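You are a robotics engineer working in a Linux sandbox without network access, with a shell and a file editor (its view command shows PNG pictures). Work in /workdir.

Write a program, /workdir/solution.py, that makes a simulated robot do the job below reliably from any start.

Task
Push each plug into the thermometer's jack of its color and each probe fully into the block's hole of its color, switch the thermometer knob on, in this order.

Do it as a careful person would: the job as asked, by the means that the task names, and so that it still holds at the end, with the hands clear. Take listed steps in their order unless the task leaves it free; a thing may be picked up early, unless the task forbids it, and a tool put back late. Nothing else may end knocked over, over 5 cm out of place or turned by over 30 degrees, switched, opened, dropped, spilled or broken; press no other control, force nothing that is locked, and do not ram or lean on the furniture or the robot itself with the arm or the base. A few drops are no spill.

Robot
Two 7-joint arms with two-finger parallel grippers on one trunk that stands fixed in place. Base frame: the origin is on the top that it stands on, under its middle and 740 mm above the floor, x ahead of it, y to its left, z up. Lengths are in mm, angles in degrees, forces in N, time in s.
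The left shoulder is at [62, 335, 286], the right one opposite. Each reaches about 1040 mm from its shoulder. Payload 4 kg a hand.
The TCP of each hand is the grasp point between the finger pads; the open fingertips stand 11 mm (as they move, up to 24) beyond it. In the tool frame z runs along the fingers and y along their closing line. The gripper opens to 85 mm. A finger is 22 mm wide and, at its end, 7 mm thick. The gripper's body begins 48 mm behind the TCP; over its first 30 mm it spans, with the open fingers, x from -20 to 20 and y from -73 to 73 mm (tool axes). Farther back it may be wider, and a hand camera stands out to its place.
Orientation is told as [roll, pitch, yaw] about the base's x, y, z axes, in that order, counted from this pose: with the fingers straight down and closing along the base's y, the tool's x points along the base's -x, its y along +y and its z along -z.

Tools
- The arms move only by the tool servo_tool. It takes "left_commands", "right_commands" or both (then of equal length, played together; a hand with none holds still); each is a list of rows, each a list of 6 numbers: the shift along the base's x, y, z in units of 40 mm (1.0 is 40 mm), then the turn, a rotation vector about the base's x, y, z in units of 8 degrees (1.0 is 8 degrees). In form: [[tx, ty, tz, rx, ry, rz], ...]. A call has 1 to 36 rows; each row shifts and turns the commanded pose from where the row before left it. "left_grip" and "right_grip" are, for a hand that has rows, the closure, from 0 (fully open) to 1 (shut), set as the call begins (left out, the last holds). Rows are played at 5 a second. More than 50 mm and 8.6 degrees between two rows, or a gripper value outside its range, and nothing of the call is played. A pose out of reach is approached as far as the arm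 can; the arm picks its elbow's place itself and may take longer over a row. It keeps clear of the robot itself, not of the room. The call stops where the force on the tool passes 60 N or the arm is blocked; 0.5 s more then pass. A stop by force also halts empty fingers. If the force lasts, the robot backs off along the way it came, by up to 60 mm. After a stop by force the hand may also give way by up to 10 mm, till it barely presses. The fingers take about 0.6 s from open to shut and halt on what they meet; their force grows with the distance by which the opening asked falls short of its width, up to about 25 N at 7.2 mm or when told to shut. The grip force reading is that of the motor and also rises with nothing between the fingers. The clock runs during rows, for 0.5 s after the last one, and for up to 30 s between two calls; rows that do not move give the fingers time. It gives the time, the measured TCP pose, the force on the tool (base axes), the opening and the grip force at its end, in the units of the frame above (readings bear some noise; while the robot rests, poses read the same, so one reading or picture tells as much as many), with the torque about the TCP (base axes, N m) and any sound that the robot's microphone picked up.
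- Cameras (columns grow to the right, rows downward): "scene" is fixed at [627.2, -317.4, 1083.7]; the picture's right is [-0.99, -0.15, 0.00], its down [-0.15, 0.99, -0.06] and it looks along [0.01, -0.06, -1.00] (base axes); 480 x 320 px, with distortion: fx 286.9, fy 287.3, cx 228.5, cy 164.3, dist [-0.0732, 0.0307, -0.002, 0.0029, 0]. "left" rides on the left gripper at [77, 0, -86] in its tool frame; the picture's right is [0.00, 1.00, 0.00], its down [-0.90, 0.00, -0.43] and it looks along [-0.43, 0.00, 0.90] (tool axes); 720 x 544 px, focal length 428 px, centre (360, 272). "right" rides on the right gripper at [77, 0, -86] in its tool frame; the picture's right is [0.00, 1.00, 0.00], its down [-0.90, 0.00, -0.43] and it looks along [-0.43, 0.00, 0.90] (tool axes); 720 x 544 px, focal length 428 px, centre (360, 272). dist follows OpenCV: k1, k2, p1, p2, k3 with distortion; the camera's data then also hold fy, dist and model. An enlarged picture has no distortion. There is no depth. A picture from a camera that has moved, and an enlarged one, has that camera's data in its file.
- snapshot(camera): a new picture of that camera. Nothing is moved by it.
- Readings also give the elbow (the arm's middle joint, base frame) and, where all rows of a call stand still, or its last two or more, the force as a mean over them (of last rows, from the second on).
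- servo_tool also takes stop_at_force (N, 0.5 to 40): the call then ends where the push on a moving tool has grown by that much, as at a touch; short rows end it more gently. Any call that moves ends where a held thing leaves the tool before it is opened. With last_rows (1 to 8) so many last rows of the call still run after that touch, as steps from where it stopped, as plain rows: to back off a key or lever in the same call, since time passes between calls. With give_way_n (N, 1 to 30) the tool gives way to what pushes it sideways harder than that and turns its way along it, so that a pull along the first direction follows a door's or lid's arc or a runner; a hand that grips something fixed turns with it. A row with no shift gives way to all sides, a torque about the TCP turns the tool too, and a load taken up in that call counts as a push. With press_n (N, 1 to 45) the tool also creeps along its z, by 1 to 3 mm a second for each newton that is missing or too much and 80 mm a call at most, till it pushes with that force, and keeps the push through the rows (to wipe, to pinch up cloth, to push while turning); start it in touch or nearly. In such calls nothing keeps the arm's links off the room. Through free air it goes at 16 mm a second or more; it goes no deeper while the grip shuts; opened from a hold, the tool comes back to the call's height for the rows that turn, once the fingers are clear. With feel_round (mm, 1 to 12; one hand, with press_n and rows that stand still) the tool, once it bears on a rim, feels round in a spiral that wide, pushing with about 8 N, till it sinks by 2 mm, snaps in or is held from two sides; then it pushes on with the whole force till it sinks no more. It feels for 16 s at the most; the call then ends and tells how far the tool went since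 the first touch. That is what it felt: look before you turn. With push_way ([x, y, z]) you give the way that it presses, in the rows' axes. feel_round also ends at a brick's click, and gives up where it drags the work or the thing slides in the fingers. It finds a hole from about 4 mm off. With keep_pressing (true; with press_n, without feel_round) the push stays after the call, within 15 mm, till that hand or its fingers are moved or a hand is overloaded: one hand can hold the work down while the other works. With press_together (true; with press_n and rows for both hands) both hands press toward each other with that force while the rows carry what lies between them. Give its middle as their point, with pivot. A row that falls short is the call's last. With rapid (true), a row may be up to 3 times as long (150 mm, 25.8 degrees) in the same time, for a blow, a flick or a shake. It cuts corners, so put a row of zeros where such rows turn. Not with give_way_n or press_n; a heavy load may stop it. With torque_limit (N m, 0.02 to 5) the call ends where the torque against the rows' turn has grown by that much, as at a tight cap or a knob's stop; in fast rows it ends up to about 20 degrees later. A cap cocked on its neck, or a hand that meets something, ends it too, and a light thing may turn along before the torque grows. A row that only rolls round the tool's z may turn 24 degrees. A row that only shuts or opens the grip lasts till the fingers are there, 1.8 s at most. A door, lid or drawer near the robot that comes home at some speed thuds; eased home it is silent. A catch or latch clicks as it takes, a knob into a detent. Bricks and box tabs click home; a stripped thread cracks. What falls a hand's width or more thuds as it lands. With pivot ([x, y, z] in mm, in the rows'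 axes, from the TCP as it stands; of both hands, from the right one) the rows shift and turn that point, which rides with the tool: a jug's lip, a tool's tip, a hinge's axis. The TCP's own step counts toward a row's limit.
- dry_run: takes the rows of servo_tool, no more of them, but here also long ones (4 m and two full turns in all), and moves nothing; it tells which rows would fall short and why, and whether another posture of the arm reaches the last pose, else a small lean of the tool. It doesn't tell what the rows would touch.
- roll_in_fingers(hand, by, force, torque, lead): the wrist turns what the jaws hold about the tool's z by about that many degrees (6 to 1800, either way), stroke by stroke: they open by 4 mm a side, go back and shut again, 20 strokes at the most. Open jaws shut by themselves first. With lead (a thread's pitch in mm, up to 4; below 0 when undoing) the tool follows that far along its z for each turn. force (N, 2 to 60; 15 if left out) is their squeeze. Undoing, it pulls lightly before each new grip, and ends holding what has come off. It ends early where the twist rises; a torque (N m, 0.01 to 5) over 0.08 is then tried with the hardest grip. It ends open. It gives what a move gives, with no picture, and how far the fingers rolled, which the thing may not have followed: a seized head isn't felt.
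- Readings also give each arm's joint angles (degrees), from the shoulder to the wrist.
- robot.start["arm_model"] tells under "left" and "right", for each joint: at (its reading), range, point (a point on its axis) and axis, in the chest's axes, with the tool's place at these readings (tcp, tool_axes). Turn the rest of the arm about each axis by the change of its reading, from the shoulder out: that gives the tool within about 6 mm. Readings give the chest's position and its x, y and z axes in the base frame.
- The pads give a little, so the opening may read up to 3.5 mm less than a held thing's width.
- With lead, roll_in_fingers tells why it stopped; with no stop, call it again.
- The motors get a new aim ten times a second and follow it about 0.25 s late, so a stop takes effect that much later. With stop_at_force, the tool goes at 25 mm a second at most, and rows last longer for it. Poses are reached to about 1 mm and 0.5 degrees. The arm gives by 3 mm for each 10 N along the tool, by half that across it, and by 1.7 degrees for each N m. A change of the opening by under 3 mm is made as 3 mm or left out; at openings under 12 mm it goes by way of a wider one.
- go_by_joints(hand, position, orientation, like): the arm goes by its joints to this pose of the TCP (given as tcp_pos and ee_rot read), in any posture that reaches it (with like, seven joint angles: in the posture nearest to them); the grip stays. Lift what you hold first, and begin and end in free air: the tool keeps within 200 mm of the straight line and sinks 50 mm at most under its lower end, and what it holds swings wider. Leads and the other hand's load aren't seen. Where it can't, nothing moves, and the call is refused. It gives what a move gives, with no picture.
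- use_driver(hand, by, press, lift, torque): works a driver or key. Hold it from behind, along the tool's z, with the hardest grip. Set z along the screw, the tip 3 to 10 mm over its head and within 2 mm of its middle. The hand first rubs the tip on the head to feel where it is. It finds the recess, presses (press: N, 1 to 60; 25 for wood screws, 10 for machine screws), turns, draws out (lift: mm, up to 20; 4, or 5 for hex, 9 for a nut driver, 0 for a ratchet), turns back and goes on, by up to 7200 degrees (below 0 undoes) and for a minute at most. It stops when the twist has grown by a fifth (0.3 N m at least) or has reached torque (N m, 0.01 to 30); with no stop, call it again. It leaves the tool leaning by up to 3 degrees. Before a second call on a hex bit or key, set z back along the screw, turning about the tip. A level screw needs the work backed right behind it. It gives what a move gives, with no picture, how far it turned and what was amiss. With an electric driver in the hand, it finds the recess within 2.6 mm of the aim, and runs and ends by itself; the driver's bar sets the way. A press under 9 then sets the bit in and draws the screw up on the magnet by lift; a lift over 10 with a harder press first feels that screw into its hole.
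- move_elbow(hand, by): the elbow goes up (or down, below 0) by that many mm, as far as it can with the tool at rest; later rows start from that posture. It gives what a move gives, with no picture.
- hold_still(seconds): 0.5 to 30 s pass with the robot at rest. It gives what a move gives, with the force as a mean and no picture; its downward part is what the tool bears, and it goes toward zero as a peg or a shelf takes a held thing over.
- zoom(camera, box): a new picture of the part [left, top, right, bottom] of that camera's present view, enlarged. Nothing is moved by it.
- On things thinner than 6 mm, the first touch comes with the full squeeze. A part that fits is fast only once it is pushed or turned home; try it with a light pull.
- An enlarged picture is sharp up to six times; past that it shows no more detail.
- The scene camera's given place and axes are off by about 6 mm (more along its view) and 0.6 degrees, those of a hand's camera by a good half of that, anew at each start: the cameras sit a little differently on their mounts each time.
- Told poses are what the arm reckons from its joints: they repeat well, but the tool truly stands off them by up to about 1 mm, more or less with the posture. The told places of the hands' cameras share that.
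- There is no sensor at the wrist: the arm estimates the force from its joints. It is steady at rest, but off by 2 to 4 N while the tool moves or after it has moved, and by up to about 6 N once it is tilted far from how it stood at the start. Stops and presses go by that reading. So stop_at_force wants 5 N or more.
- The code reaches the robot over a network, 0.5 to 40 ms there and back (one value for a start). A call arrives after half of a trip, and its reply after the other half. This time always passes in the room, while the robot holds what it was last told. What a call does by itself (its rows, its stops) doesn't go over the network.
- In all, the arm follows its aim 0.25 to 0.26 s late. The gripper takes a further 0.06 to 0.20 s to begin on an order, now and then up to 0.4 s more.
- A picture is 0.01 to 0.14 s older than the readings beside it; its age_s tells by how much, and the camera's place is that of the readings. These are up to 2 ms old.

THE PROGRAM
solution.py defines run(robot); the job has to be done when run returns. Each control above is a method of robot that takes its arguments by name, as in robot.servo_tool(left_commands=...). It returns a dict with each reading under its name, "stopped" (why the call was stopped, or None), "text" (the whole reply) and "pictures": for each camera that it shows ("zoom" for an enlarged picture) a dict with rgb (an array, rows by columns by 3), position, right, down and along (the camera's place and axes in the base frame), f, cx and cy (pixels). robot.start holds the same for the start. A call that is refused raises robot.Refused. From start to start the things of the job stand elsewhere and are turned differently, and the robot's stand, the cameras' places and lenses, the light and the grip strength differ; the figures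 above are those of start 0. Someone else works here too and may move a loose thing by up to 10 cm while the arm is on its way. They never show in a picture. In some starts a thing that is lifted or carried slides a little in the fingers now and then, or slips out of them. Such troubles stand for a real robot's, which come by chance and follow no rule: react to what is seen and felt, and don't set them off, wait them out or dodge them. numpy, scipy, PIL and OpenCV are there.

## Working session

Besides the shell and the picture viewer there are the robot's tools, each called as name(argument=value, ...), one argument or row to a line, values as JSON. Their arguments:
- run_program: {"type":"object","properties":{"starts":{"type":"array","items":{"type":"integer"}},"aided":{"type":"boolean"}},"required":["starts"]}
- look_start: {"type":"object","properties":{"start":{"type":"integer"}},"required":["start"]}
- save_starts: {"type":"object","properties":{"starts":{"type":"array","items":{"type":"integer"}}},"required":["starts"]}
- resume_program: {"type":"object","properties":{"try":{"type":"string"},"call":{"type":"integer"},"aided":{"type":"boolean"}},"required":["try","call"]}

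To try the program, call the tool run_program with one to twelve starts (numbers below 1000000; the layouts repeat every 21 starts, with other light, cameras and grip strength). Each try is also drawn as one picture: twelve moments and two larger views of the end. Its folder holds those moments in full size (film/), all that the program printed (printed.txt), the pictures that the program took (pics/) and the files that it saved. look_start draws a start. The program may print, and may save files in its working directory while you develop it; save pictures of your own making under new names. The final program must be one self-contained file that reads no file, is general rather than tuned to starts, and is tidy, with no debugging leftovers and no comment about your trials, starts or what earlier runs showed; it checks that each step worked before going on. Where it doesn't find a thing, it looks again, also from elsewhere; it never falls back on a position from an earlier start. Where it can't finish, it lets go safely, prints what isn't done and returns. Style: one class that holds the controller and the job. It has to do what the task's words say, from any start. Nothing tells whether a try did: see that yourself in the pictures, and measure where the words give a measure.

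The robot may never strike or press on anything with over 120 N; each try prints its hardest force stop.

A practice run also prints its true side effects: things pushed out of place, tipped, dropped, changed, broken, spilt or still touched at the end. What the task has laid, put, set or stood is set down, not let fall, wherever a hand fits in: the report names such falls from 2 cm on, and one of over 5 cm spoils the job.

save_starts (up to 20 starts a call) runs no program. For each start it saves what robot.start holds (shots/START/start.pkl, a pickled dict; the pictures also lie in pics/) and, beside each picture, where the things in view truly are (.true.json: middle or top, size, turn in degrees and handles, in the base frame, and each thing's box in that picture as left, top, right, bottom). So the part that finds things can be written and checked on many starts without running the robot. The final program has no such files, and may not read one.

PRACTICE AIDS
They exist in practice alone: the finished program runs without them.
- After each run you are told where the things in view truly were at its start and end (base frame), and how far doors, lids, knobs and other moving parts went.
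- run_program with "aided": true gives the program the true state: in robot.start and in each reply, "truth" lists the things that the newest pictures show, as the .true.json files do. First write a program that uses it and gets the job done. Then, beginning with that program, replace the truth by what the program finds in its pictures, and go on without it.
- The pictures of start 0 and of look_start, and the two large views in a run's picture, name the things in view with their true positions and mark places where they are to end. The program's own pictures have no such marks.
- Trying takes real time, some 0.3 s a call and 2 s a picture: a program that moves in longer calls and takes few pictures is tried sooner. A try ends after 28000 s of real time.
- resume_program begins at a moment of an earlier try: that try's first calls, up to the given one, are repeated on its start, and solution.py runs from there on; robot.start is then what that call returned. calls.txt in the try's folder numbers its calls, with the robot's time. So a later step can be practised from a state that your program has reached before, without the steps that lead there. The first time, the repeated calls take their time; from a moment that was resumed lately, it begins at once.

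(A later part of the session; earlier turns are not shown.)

```bash
cd /workdir && ls runs | tail -15 && export PYTHONPATH=$PYTHONPATH:tmp && python tmp/ev2.py 050_start201 | head -150
```

```text
047_start140
048_start140
049_start140
050_start200
050_start201
050_start202
050_start203
050_start204
050_start205
050_start206
050_start207
050_start208
050_start209
050_start212
050_start215
050_start201 
20 purple plug 40 seat snap out=-0.5 felt=-0.3 
70 green plug 94 seat feel snap out=0.5 felt=-0.1 
122 yellow plug 147 lay(719,60,15) 162 seat feel snap out=2 felt=-0.1 
194 red plug 223 lay(773,59,-0) 237 seat snap out=-2 out=-0.5 felt=0.2 
279 red probe park 298 lay(479,100,40) 
301 yellow probe park 319 lay(624,57,30) 
322 blue plug 343 lay(772,59,-0) 361 seat 371 brush snap out=-1.5 felt=-0.0 
404 blue probe park 425 lay(931,78,149) 428 check_row out=-2 out=-1 out=0 out=-1 out=-0.5 
431 green probe 448 seat arch-1 pt=0.2,-0.4 snap out=1 out=0 felt=0.3 
488 purple probe 507 seat arch-1 pt=-0.2,-0.1 out=5 out=2.5 snap felt=0.9 out=0 felt=0.0 
559 blue probe 563 turn(purple,80) 583 !! clear_socket its socket is not to be seen thud 598 seat arch1 608 !! seat it does not sit well in the fingers 610 lay(951,116,159) 
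613 blue probe 622 !! clear_socket its socket is not to be seen 636 seat arch1 646 !! seat it does not sit well in the fingers 648 lay(933,81,149) 
651 yellow probe 660 !! clear_socket its socket is not to be seen 675 seat arch1 685 !! seat it does not sit well in the fingers 688 !! lay_down the hand has met something on its way 
691 yellow probe 700 !! clear_socket its socket is not to be seen 720 seat arch1 730 !! seat it does not sit well in the fingers 733 lay(425,117,23) 
738 red probe 748 !! clear_socket its socket is not to be seen 804 examine 845 !! examine the hand does not get where it is sent 
845 red probe 854 !! clear_socket its socket is not to be seen 907 examine 933 !! examine the hand does not get where it is sent 
933 blue probe 946 !! clear_socket its socket is not to be seen 960 seat arch1 970 !! seat it does not sit well in the fingers 972 lay(950,115,158) 
975 blue probe 984 !! clear_socket its socket is not to be seen 1000 seat arch1 1010 !! seat it does not sit well in the fingers 1012 lay(932,79,148) 
1015 yellow probe 1024 !! clear_socket its socket is not to be seen 1041 seat arch1 1051 !! seat it does not sit well in the fingers 1053 lay(577,65,13) 
1056 yellow probe 1065 !! clear_socket its socket is not to be seen 1079 seat arch1 1089 !! seat it does not sit well in the fingers 1091 lay(434,98,28) 
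1096 red probe 1105 !! clear_socket its socket is not to be seen 1159 examine 1183 !! examine the hand does not get where it is sent 
1183 red probe 1196 !! clear_socket its socket is not to be seen 1247 examine 1280 !! examine the hand does not get where it is sent 
1280 blue probe 1289 !! clear_socket its socket is not to be seen 1305 seat arch1 1315 !! seat it does not sit well in the fingers 1317 lay(950,115,158) 
1320 blue probe 1329 !! clear_socket its socket is not to be seen 1343 seat arch1 1353 !! seat it does not sit well in the fingers 1355 lay(932,79,148) 
1358 yellow probe 1367 !! clear_socket its socket is not to be seen 1384 seat arch1 1394 !! seat it does not sit well in the fingers 1396 lay(578,65,13) 
1399 yellow probe 1408 !! clear_socket its socket is not to be seen 1423 seat arch1 1433 !! seat it does not sit well in the fingers 1436 !! lay_down the hand has met something on its way 
1439 red probe 1448 !! clear_socket its socket is not to be seen 1501 examine 1530 !! examine the hand does not get where it is sent 
1530 red probe 1539 !! clear_socket its socket is not to be seen 1592 examine 1612 !! examine the hand does not get where it is sent
```

```bash
cd /workdir && wc -l src/*.py && sed -n 1,420p src/e_job.py
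```

```text
    22 src/a2_init.py
    54 src/a_head.py
    58 src/b_geom.py
   448 src/c_see.py
   368 src/d_move.py
   983 src/e_job.py
    21 src/x_drop.py
    15 src/x_film.py
    19 src/x_lift.py
     9 src/x_one.py
     5 src/x_order.py
    12 src/x_plugs.py
    69 src/z_dev.py
  2083 total
    # ------------------------------------------------------------------ gripping

    def grip(self, part, lean, twist, slide, roll=0):
        """A grip from above, with the pads' lowest corner just clear of what the part lies on.

        The hand leans toward the cord, is twisted about the vertical and rolled about the part.
        It grips at `slide` from the middle of the body, which may be out on the pin or the cord.
        """
        size = self.PARTS[part.kind]
        side = self.unit(UP - part.axis * part.axis[2])
        along = self.turn(side, twist) @ part.axis
        axes = self.leaning(along, self.turn(along, roll) @ side, lean)
        width, play = (2.4, 19) if slide > size.half else (4.0, 11) if slide < -size.half else (2 * size.radius, 11)
        square = 180 * round(twist / 180)
        skew = np.radians(abs(twist - square))
        opening = width / np.cos(skew) + 20 * np.tan(skew) + (7 if roll else play)
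        cos, sin = np.cos(np.radians(lean)), np.sin(np.radians(lean))
        x = np.clip(lean / 6, -6, 6) if abs(lean) < 50 else np.sign(lean) * 7.5
        depth = size.radius - 0.7 - (opening / 2 + 6) * np.tan(np.radians(abs(roll)))
        spot, point = part.centre + slide * part.axis, np.array([x, 0, 24 + (11 * abs(sin) - x * sin - depth) / cos])
        return Record(lean=lean, twist=twist, square=square, slide=slide, roll=roll, point=point, width=width,
                      opening=opening, spot=spot, pose=(spot - axes @ point, axes))

    def in_tool(self, part, pose):
        return Record(colour=part.colour, kind=part.kind, centre=(part.centre - pose[0]) @ pose[1],
                      axis=part.axis @ pose[1])

    def in_room(self, part, pose):
        return Record(colour=part.colour, kind=part.kind, centre=pose[0] + pose[1] @ part.centre,
                      axis=pose[1] @ part.axis)

    def grip_risk(self, part, grip, views, spare=3):
        """What the fingers would meet besides the part: other parts, and cords in the views."""
        fingers, body = self.hand_balls(grip.opening)
        above = grip.pose[0] + 55 * UP, grip.pose[1]
        if self.posture(grip.pose, 2 * spare) is None or self.posture(above, 2 * spare) is None:
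            return None
        grip.room = min(self.clearance(grip.pose, body) - 1,
                        self.clearance((grip.pose[0] + spare * UP, grip.pose[1]), fingers, False) + 2)
        if grip.room < spare:
            return None
        closing = grip.pose[1][:, 1]
        ground = (grip.spot - 3 * UP + np.linspace(-1, 1, 25)[:, None, None] * closing * (grip.opening / 2 + 8)
                  + np.linspace(-9, 9, 9)[None, :, None] * np.cross(closing, UP))
        risk = self.strain(grip.pose) + sum(max(0, 100 - 8 * np.linalg.norm(grip.spot - miss))
                                            for miss in self.missed[part.colour, part.kind])
        risk += sum(10 * max(0, 4 - self.rod_distance(ground.reshape(-1, 3), other).min())
                    for name, other in self.loose.items() if name != (part.colour, part.kind))
        for view in views:
            beside = self.outside(view.origin, self.unit(ground - view.origin).reshape(-1, 3), part) > 2
            risk += 250 / len(views) * sum(np.mean(self.sample(view, mask, ground).ravel() * (beside | (name != part.colour)))
                                           for name, mask in view.masks.items())
            caught = self.area(view, self.COLOURS.keys() - {part.colour}, grip.spot,
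                               closing * (grip.opening / 2 + 2), 12 * np.cross(closing, UP))
            risk += 4 / len(views) * np.clip(caught - 18, 0, 60)
        return risk

    def swings_free(self, part, grip):
        """Whether a part keeps off the racks as the closing fingers of a twisted grip turn it."""
        size = self.PARTS[part.kind]
        line = part.centre + np.outer(np.linspace(-size.half - size.pin, size.half + 14, 12), part.axis)
        balls = np.c_[line - grip.spot, np.full(12, 5.0)]
        gaps = [self.clearance((grip.spot, self.turn(UP, share * (grip.twist - grip.square))), balls, False)
                for share in (0, 0.5, 1)]
        return min(gaps) > min(gaps[0], 0) - 4

    def choose_grip(self, part, view, final, limit=np.inf):
        """The best grip for seating a part (`final`) or for merely moving it; None if none costs
        less than the limit."""
        if final:
            slides = (6, 3) if part.kind == "plug" else (7, 0, 12, -7)
            options = [(abs(lean - 33) * 0.8 + abs(twist) * 0.7 + abs(slide - slides[0]) * 0.6, lean, twist, slide)
                       for lean, twist, slide in product((33, 28, 38, 23), (0, -10, 10, -20, 20), slides)]
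        else:
            slides = (0, 6, -6) if part.kind == "plug" else (0, -9, 9, -35, -48, -62)
            options = [(abs(lean) * 0.15 + abs(twist) * 0.6 + abs(slide) * 0.4 + abs(roll) * 2 + flip / 20,
                        lean, twist + flip, slide, roll)
                       for lean, twist, slide, flip, roll in product(
                           (0, -20, 20, -35, 35, -45, -55, 50), (0, -15, 15, -28, 28, -40, 40, -50, 50),
                           slides, (0, 180), (0, -12, 12))
                       if not roll or abs(twist) < 20 and slide > -10]
            across, on_cord = self.unit(np.cross(part.axis, UP)), []
            for slide in self.PARTS[part.kind].half + np.array([24, 32, 40]):
                spot = part.centre + slide * part.axis - 4 * UP
                if (self.area(view, [part.colour], spot, 7 * across, 8 * part.axis) > 25
                        and self.area(view, self.COLOURS.keys() - {part.colour}, spot, 12 * across, 12 * part.axis) < 15):
                    on_cord.append(slide)
            options += [(35 + abs(lean) * 0.15 + slide / 2, lean, flip, slide)
                        for lean, flip, slide in product((0, -20, 20, -35, 35), (0, 180), on_cord)]
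        best = None
        for cost, *option in sorted(options):
            if cost >= limit:
                break
            grip = self.grip(part, *option)
            risk = self.grip_risk(part, grip, [view])
            if risk is not None and cost + risk < limit and self.swings_free(part, grip):
                best, grip.cost, limit = grip, cost + risk, cost + risk
        return best

    def examine(self, name, guess, view):
        """Fits a part that is raised or partly hidden, with two more looks. None if it is not there."""
        views = [view] + [self.look_at(guess.centre, 250, 22, swing) for swing in (-50, 50)]
        guesses = [Record(colour=guess.colour, kind=kind, centre=guess.centre, axis=sign * guess.axis)
                   for kind, sign in product(self.PARTS, (1, -1)) if (guess.colour, kind) not in self.seated]
        found = min((self.fit_anyhow(views, guess) for guess in guesses), key=lambda fit: fit.misfit)
        return found if found.kind == name[1] and found.missing < 0.3 else None

    def inspect(self, name):
        """A loose part and a close view of it, or None twice. It is sought if it has gone."""
        for _ in range(2):
            if name not in self.loose:
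                self.sweep([name])
            if name in self.loose:
                view = self.look_at(self.loose[name].centre, 250, 8)
                self.update_racks(view)
                if name in self.note_parts(view, self.COLOURS):
                    return self.loose[name], view
                del self.loose[name]
        self.sweep([name], 3)
        doubtful = [(guess, view) for view in self.overview for guess in self.find_parts(view, name[0], 1.5)]
        for guess, view in sorted(doubtful, key=lambda pair: (pair[0].kind != name[1], pair[0].misfit))[:3]:
            part = self.examine(name, guess, view)
            if part:
                self.loose[name] = part
                return part, self.look_at(part.centre, 250, 8)
        return None, None

    def go_over(self, grip):
        """Brings the hand over a grip, with the fingers apart enough to see between them if there is room."""
        above = grip.pose[0] + 55 * UP, grip.pose[1]
        self.open_to(max(grip.opening, 45 * (self.clearance(above, np.vstack(self.hand_balls(45))) > 4)))
        self.travel(above, self.safe_height())

    def hover(self, part, view, grip):
        """Goes over a part and checks its place from there. Returns the part as it then appears."""
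        self.go_over(grip)
        found = self.fit_anyhow([view, self.look()], part)
        if found.missing > 0.45:
            raise self.Setback("it no longer lies where it was seen")
        return found

    def pick(self, part, grip):
        """Grips a part from just above it and lifts it."""
        self.open_to(grip.opening)
        self.settle((grip.pose[0] + 16 * UP, grip.pose[1]), grip.point)
        if self.lower(19, 12.5):
            self.shift(0.7 * UP)
        self.play([], rest=4, right_grip=1.0)
        if not grip.width - 2 < self.opening < grip.width + 1.2:
            self.missed[part.colour, part.kind].append(grip.spot)
            self.open_to(grip.opening)
            self.shift(-55 * self.axes[:, 2])
            raise self.Setback("the fingers did not close on it alone")
        straight = self.grip(part, grip.lean, grip.square, grip.slide, grip.roll)
        self.held = self.in_tool(part, (straight.pose[0] + self.tcp - grip.pose[0], straight.pose[1]))
        self.held.centre[1], self.held_width = 0.0, grip.width
        self.sources[part.colour, part.kind], self.upward = part, self.axes[2]
        self.loose.pop((part.colour, part.kind), None)
        self.shift(45 * UP, 12)
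        self.check_hold()

    def snagged(self, view):
        """Whether another lead's cord lies on the body of the part that has just been lifted.

        A gleam on the body can pass for another colour, but a cord also shows round it.
        """
        size, part = self.PARTS[self.held.kind], self.in_room(self.held, view.tool)
        on, near, around = (self.area(view, self.COLOURS.keys() - {part.colour}, part.centre,
                                      (size.radius + wider) * self.axes[:, 1], (size.half + longer) * part.axis)
                            for wider, longer in ((-0.5, -3), (1, 15), (38, 45)))
        return on > 40 and around > near + 50

    def unhook(self, view):
        """Draws a probe that has just been lifted back lengthwise if a cord lies over its needle."""
        part = self.in_room(self.held, view.tool)
        if part.kind == "probe" and self.area(view, self.COLOURS.keys() - {part.colour}, part.centre - 55 * part.axis,
                                              1.5 * self.axes[:, 1], 35 * part.axis) > 12:
            for veer in (0, 25, -25, 50, -50):
                pose = self.tcp + 75 * self.turn(UP, veer) @ part.axis + 20 * UP, self.axes
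                if self.posture(pose, 2) is not None and self.route(pose, 0):
                    return self.travel(pose)

    def make_room(self, part, view):
        """Slides a rack a little away from a part that lies too close to it to be gripped.
        False if that would not help."""
        fingers, body = self.hand_balls(0)
        for kind, rack in self.racks.items():
            frame, middle = self.turn(UP, rack.yaw), self.on_rack(rack, 0, (rack.back - rack.front) / 2)
            local, half = ((part.centre - middle) @ frame)[:2], np.array([self.RACK_HALF, (rack.back + rack.front) / 2])
            side = np.argmax(np.abs(local) - half)
            way, beside = -np.sign(local[side]) * frame[:, side], frame[:, 1 - side]
            self.racks[kind] = Record(**{**vars(rack), "centre": rack.centre + self.NUDGE * way})
            helps = (self.nudges[kind] < 2 and 0 < abs(local[side]) - half[side] < 30
                     and self.choose_grip(part, view, False, 100))
            self.racks[kind] = rack
            places = np.arange(12 - half[1 - side], half[1 - side] - 11, 10) if helps else []
            for place, lean, yaw in product(sorted(places, key=lambda place: abs(place - local[1 - side])),
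                                            (90, 75, 60), (0, 180, 90, -90)):
                axes = self.leaning(UP, self.heading(self.bearing(-way) + yaw), lean)
                wall = middle * (1, 1, 0) - half[side] * way + place * beside
                tcp = wall - (16 if yaw % 180 == 0 else 12) * way + 22 * UP - 24 * axes[:, 2]
                if (all(self.posture((tcp + offset, axes), 6) is not None for offset in (0, 70 * UP))
                        and self.rod_distance(tcp + fingers[:, :3] @ axes.T, part).min() > 7
                        and self.clearance((tcp + 5 * way, axes), body) > 0):
                    self.nudges[kind] += 1
                    self.open_to(0)
                    self.travel((tcp + 70 * UP, axes), self.safe_height())
                    self.lower(70, 10)
                    self.shift((self.NUDGE + 5) * way, 3, stop_at_force=20)
                    self.shift(-10 * way)
                    self.shift(70 * UP)
                    self.open_wide()
                    return True
        return False

    def take(self, name, for_seating):
        """Finds a part and picks it up. Returns whether the grip serves for seating it,
        or None where it cannot be seen or gripped."""
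        part, view = self.inspect(name)
        if part is None:
            return None
        for chance in range(3):
            final = for_seating and self.choose_grip(part, view, True)
            grip = self.choose_grip(part, view, False, final.cost - 50 if final else np.inf) or final
            if not grip and not chance:
                part = self.examine(name, part, view) or part
                continue
            if (not grip or grip.cost > 150) and self.make_room(part, view):
                return self.take(name, for_seating)
            if not grip:
                return None
            seen, part, final = part, self.hover(part, view, grip), grip is final
            grip = self.grip(part, grip.lean, grip.twist, grip.slide, grip.roll)
            if np.linalg.norm(part.centre - seen.centre) < 6 and self.grip_risk(part, grip, [], 0) is not None:
                self.pick(part, grip)
                if grip.slide > self.PARTS[part.kind].half:
                    return final
                view = self.look()
                if self.regrips[name] > 2 or not self.snagged(view):
                    self.unhook(view)
                    return final
                self.regrips[name] += 1
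                self.missed[name] += [part.centre + slide * part.axis for slide in (-9, 0, 9, grip.slide)]
                self.let_go(part)
                return self.take(name, for_seating)
        raise self.Setback("it lies otherwise than it seemed")

    def laying(self, part):
        """The grip in which the hand lays what it holds as `part`, leaning as it did to take it."""
        side = self.unit(np.cross(self.held.axis, self.upward))
        axes = (np.stack([part.axis, np.cross(part.axis, UP), UP], 1)
                @ np.stack([self.held.axis, side, np.cross(side, self.held.axis)]))
        return Record(pose=(part.centre - axes @ self.held.centre, axes), opening=self.held_width + 14,
                      spot=part.centre + (20 * UP - self.held.centre) @ self.held.axis * part.axis)

    def lying(self, point, axis):
        """The held part as it would lie on the table at a point."""
        return Record(colour=self.held.colour, kind=self.held.kind, axis=axis,
                      centre=point * (1, 1, 0) + self.PARTS[self.held.kind].radius * UP)

    def spots_in_front(self, source):
        """Places before the thermometer for an end of a loose lead, each with its cost. Far ones
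        would drag its other end along."""
        cord = source.centre + 60 * source.axis
        other = next((part for (colour, _), part in self.loose.items() if colour == source.colour), source)
        trail = self.bearing(cord - self.table_point(0, 60))
        for along, inward, yaw in product(range(-200, 181, 20), range(50, 111, 10), range(-15, 196, 15)):
            part = self.lying(self.table_point(along, inward), self.heading(self.table.yaw + yaw))
            yield (0.5 * abs(self.wrap(self.table.yaw + yaw - trail)) + 0.12 * np.linalg.norm(part.centre - cord)
                   + max(0, 50 - np.linalg.norm(part.centre - source.centre))
                   + 0.5 * max(0, np.linalg.norm(part.centre - other.centre) - 350)), part

    def spots_beside(self, source):
        """Places at and near the one that a part was taken from, each with its cost."""
        for along, inward in product(range(-60, 61, 10), range(-60, 41, 20)):
            point = source.centre + along * self.table.along + inward * self.table.inward
            yield np.hypot(along, inward) / 2, self.lying(point, self.unit(source.axis * (1, 1, 0)))

    def spots_around(self, others):
        """Places for a plugged lead's probe from which its cord runs straight to its plug, clear of
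        the other leads and rather toward the thermometer's nearer end; each with its cost."""
        meter = self.racks["plug"]
        jack = self.socket(meter, self.held.colour)
        side = 1 if meter.order.index(self.held.colour) > 2 else -1
        for direction, distance, skew in product(range(-195, 16, 5), range(250, 129, -20), (0, -25, 25, -50, 50)):
            way = self.heading(meter.yaw + direction)
            part = self.lying(jack * (1, 1, 0) + distance * way, self.turn(UP, skew) @ -way)
            if self.span[0] < (part.centre - self.table.front) @ self.table.along < self.span[1]:
                cord = part.centre - np.outer(np.arange(0, distance - 50, 8), way)
                yield (0.2 * abs(220 - distance) + 0.5 * abs(skew) + 60 * max(0, 0.3 - side * way @ self.table.along)
                       + 150 * max(0, 0.35 + way @ self.table.inward)
                       + 10 * sum(max(0, 18 - self.rod_distance(cord, other, 130).min()) for other in others)), part

    def raise_cord(self, axes):
        """Holds a probe high over its plug, so that its cord comes off whatever it lies on."""
        jack = self.socket(self.racks["plug"], self.held.colour) + 40 * UP
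        toward = self.unit((self.shoulder - jack) * (1, 1, 0))
        for slant, turned in product(np.radians((12, 25, 40)), (axes, self.axes)):
            end = jack + self.SLACK_REACH * (np.cos(slant) * UP + np.sin(slant) * toward)
            pose = end - turned @ (self.held.centre + 30 * self.held.axis), turned
            if self.posture(pose, 10) is not None and self.route(pose, self.CARRY_HEIGHT["probe"]):
                return self.travel(pose, self.CARRY_HEIGHT["probe"])

    def lay_down(self, choices=None):
        """Lays the held part on a free spot of the table, where it can be gripped for seating."""
        colour, kind = self.held.colour, self.held.kind
        size, height, source = self.PARTS[kind], self.CARRY_HEIGHT[kind], self.sources[colour, kind]
        plugged, others, spots = (colour, "plug") in self.seated, list(self.loose.values()), [(400, 0, source)]
        self.missed[colour, kind].clear()
        if plugged and len(self.seated) < len(self.COLOURS):
            # Where its plug was taken from, the next plug will be laid.
            others.append(self.sources[colour, "plug"])
        for cost, part in choices or (self.spots_around(others) if plugged else self.spots_in_front(source)):
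            line = part.centre + np.outer(np.linspace(-size.half - size.pin, size.half + 35, 12), part.axis)
            inward = (line - self.table.front) @ self.table.inward
            edge = min(inward.min() + size.pin / 3, inward[int(size.pin / 14):].min())
            if edge > 25 and not any(self.within(rack, line, 22).any() for rack in self.racks.values()):
                crowd = sum(max(0, 35 - self.rod_distance(line, other).min()) for other in others)
                spots.append((cost + 2 * crowd + 1.5 * max(0, 55 - edge), len(spots), part))
        best = None
        for cost, _, part in sorted(spots):
            if best and cost >= best[0]:
                break
            laying = self.laying(part)
            risks = [self.grip_risk(part, laying, self.overview)]
            if risks[0] is None:
                continue
            for angle in (-20, 0, 20):
                turned = Record(**{**vars(part), "axis": self.turn(UP, angle) @ part.axis})
                grip = self.grip(turned, 28, 0, 6)
                risk = self.grip_risk(turned, grip, self.overview)
                risks.append(500 if risk is None else risk + 6 * max(0, 12 - grip.room))
            cost, above = cost + np.mean(risks), (laying.pose[0] + 30 * UP, laying.pose[1])
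            if (best is None or cost < best[0]) and self.route(above, height):
                best = cost, part, above
        if best is None:
            raise self.Setback("there is no free spot to lay it down")
        _, part, above = best
        if plugged:
            self.raise_cord(above[1])
        self.travel(above, height)
        self.let_go(part)

    def let_go(self, part):
        """Lowers the held part on to the table, to lie as `part`, and draws the hand away."""
        height = self.in_room(self.held, (self.tcp, self.axes)).centre[2] - part.centre[2]
        self.lower(height + 6, height - 8)
        self.loose[part.colour, part.kind], self.held = part, None
        self.open_to(self.held_width + 14)
        self.shift(-30 * self.axes[:, 2] + 45 * UP)

    def haul_in(self, colour):
        """Pulls a plugged lead's probe, which hangs over the table's edge, back on to the table."""
        jack = self.socket(self.racks["plug"], colour) + 40 * UP
        middle = (jack - self.racks["plug"].centre) @ self.table.along
        views = [self.look_at(self.table_point(middle, 20), 330, 20, swing) for swing in (-50, 50)]
        edge = np.array([[self.table_point(middle + along, 12) + height * UP for along in range(-220, 221)]
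                         for height in range(2, 22)])
        shown = np.min([self.sample(view, view.masks[colour] * view.open, edge) for view in views], 0)
        if shown.max() < 0.6:
            raise self.Setback("there is no way to grip it")
        spot = edge.reshape(-1, 3)[shown.argmax()] * (1, 1, 0) + self.PARTS["probe"].radius * UP
        part = Record(colour=colour, kind="probe", centre=spot - 60 * self.table.inward, axis=self.table.inward)
        grip = self.grip(part, 0, 0, 60)
        self.go_over(grip)
        self.pick(part, grip)
        self.held.centre = grip.point
        # The hand swings up round the plug till the whole probe is over the edge, and comes down sideways.
        span, hinge = 0.92 * (spot - jack), self.unit(np.cross(spot - jack, UP))
        length, side = np.linalg.norm(span), np.copysign(1, middle) * self.table.along - 0.15 * self.table.inward
        self.carry(jack + self.turn(hinge, 2 * np.degrees(np.arcsin(min((self.LEAD - length) / (2 * length), 0.88)))) @ span)
        for slope in np.radians((40, 5)):
            self.carry(jack + length * (np.cos(slope) * side + np.sin(slope) * UP))
        self.held = None
        self.open_to(45)
        self.shift(60 * UP)

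    def tow(self, name):
        """Brings an end of a lead that is hidden or out of reach forward, by its cord or its other end."""
        if name[1] == "probe":
            self.haul_in(name[0])
            self.loose.pop(name, None)
        else:
            self.lift_clear(name[0])

    # ------------------------------------------------------------------ seating

    def tip(self, part):
        size = self.PARTS[part.kind]
        return part.centre - (size.half + size.pin) * part.axis

    def tip_height(self, hole):
        return (self.tcp + self.axes @ self.tip(self.held))[2] - hole[2]

    def upright(self, point, back, held=None):
        """The pose that stands the held part upright, tip at a point, with the hand toward `back`."""
        held = held or self.held
        side = self.unit(np.cross((0, 1, 0), held.axis))
        axes = np.stack([UP, back, np.cross(UP, back)], 1) @ np.stack([held.axis, side, np.cross(held.axis, side)])
        return point - axes @ self.tip(held), axes

    def approach_side(self, hole, slant, held=None):
        """The level direction, as near to `slant` from the front as may be, from which the hand
        comes to a socket."""
        held, options = held or self.held, []
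        size = self.PARTS[held.kind]
        balls = np.vstack(self.hand_balls(2 * size.radius + 12))
        for swing in range(-40, 61, 5):
            back = self.heading(self.racks[held.kind].yaw - 90 + swing)
            poses = [self.upright(hole + offset, back, held) for offset in (-size.pin * UP, 30 * UP, 60 * UP + 60 * back)]
            gap = self.clearance((poses[0][0] + 2 * UP, poses[0][1]), balls)
            if gap > -3 and all(self.posture(pose, 10) is not None for pose in poses):
                options.append((abs(swing - slant) + 12 * max(0, 3 - gap), swing, back))
        if not options:
            raise self.Setback("the hand cannot come to its socket")
        return min(options)[2]

    def touch_top(self, hole, back, sides):
        """Feels for the rack's top beside a hole, and corrects the held part's place by it.
```

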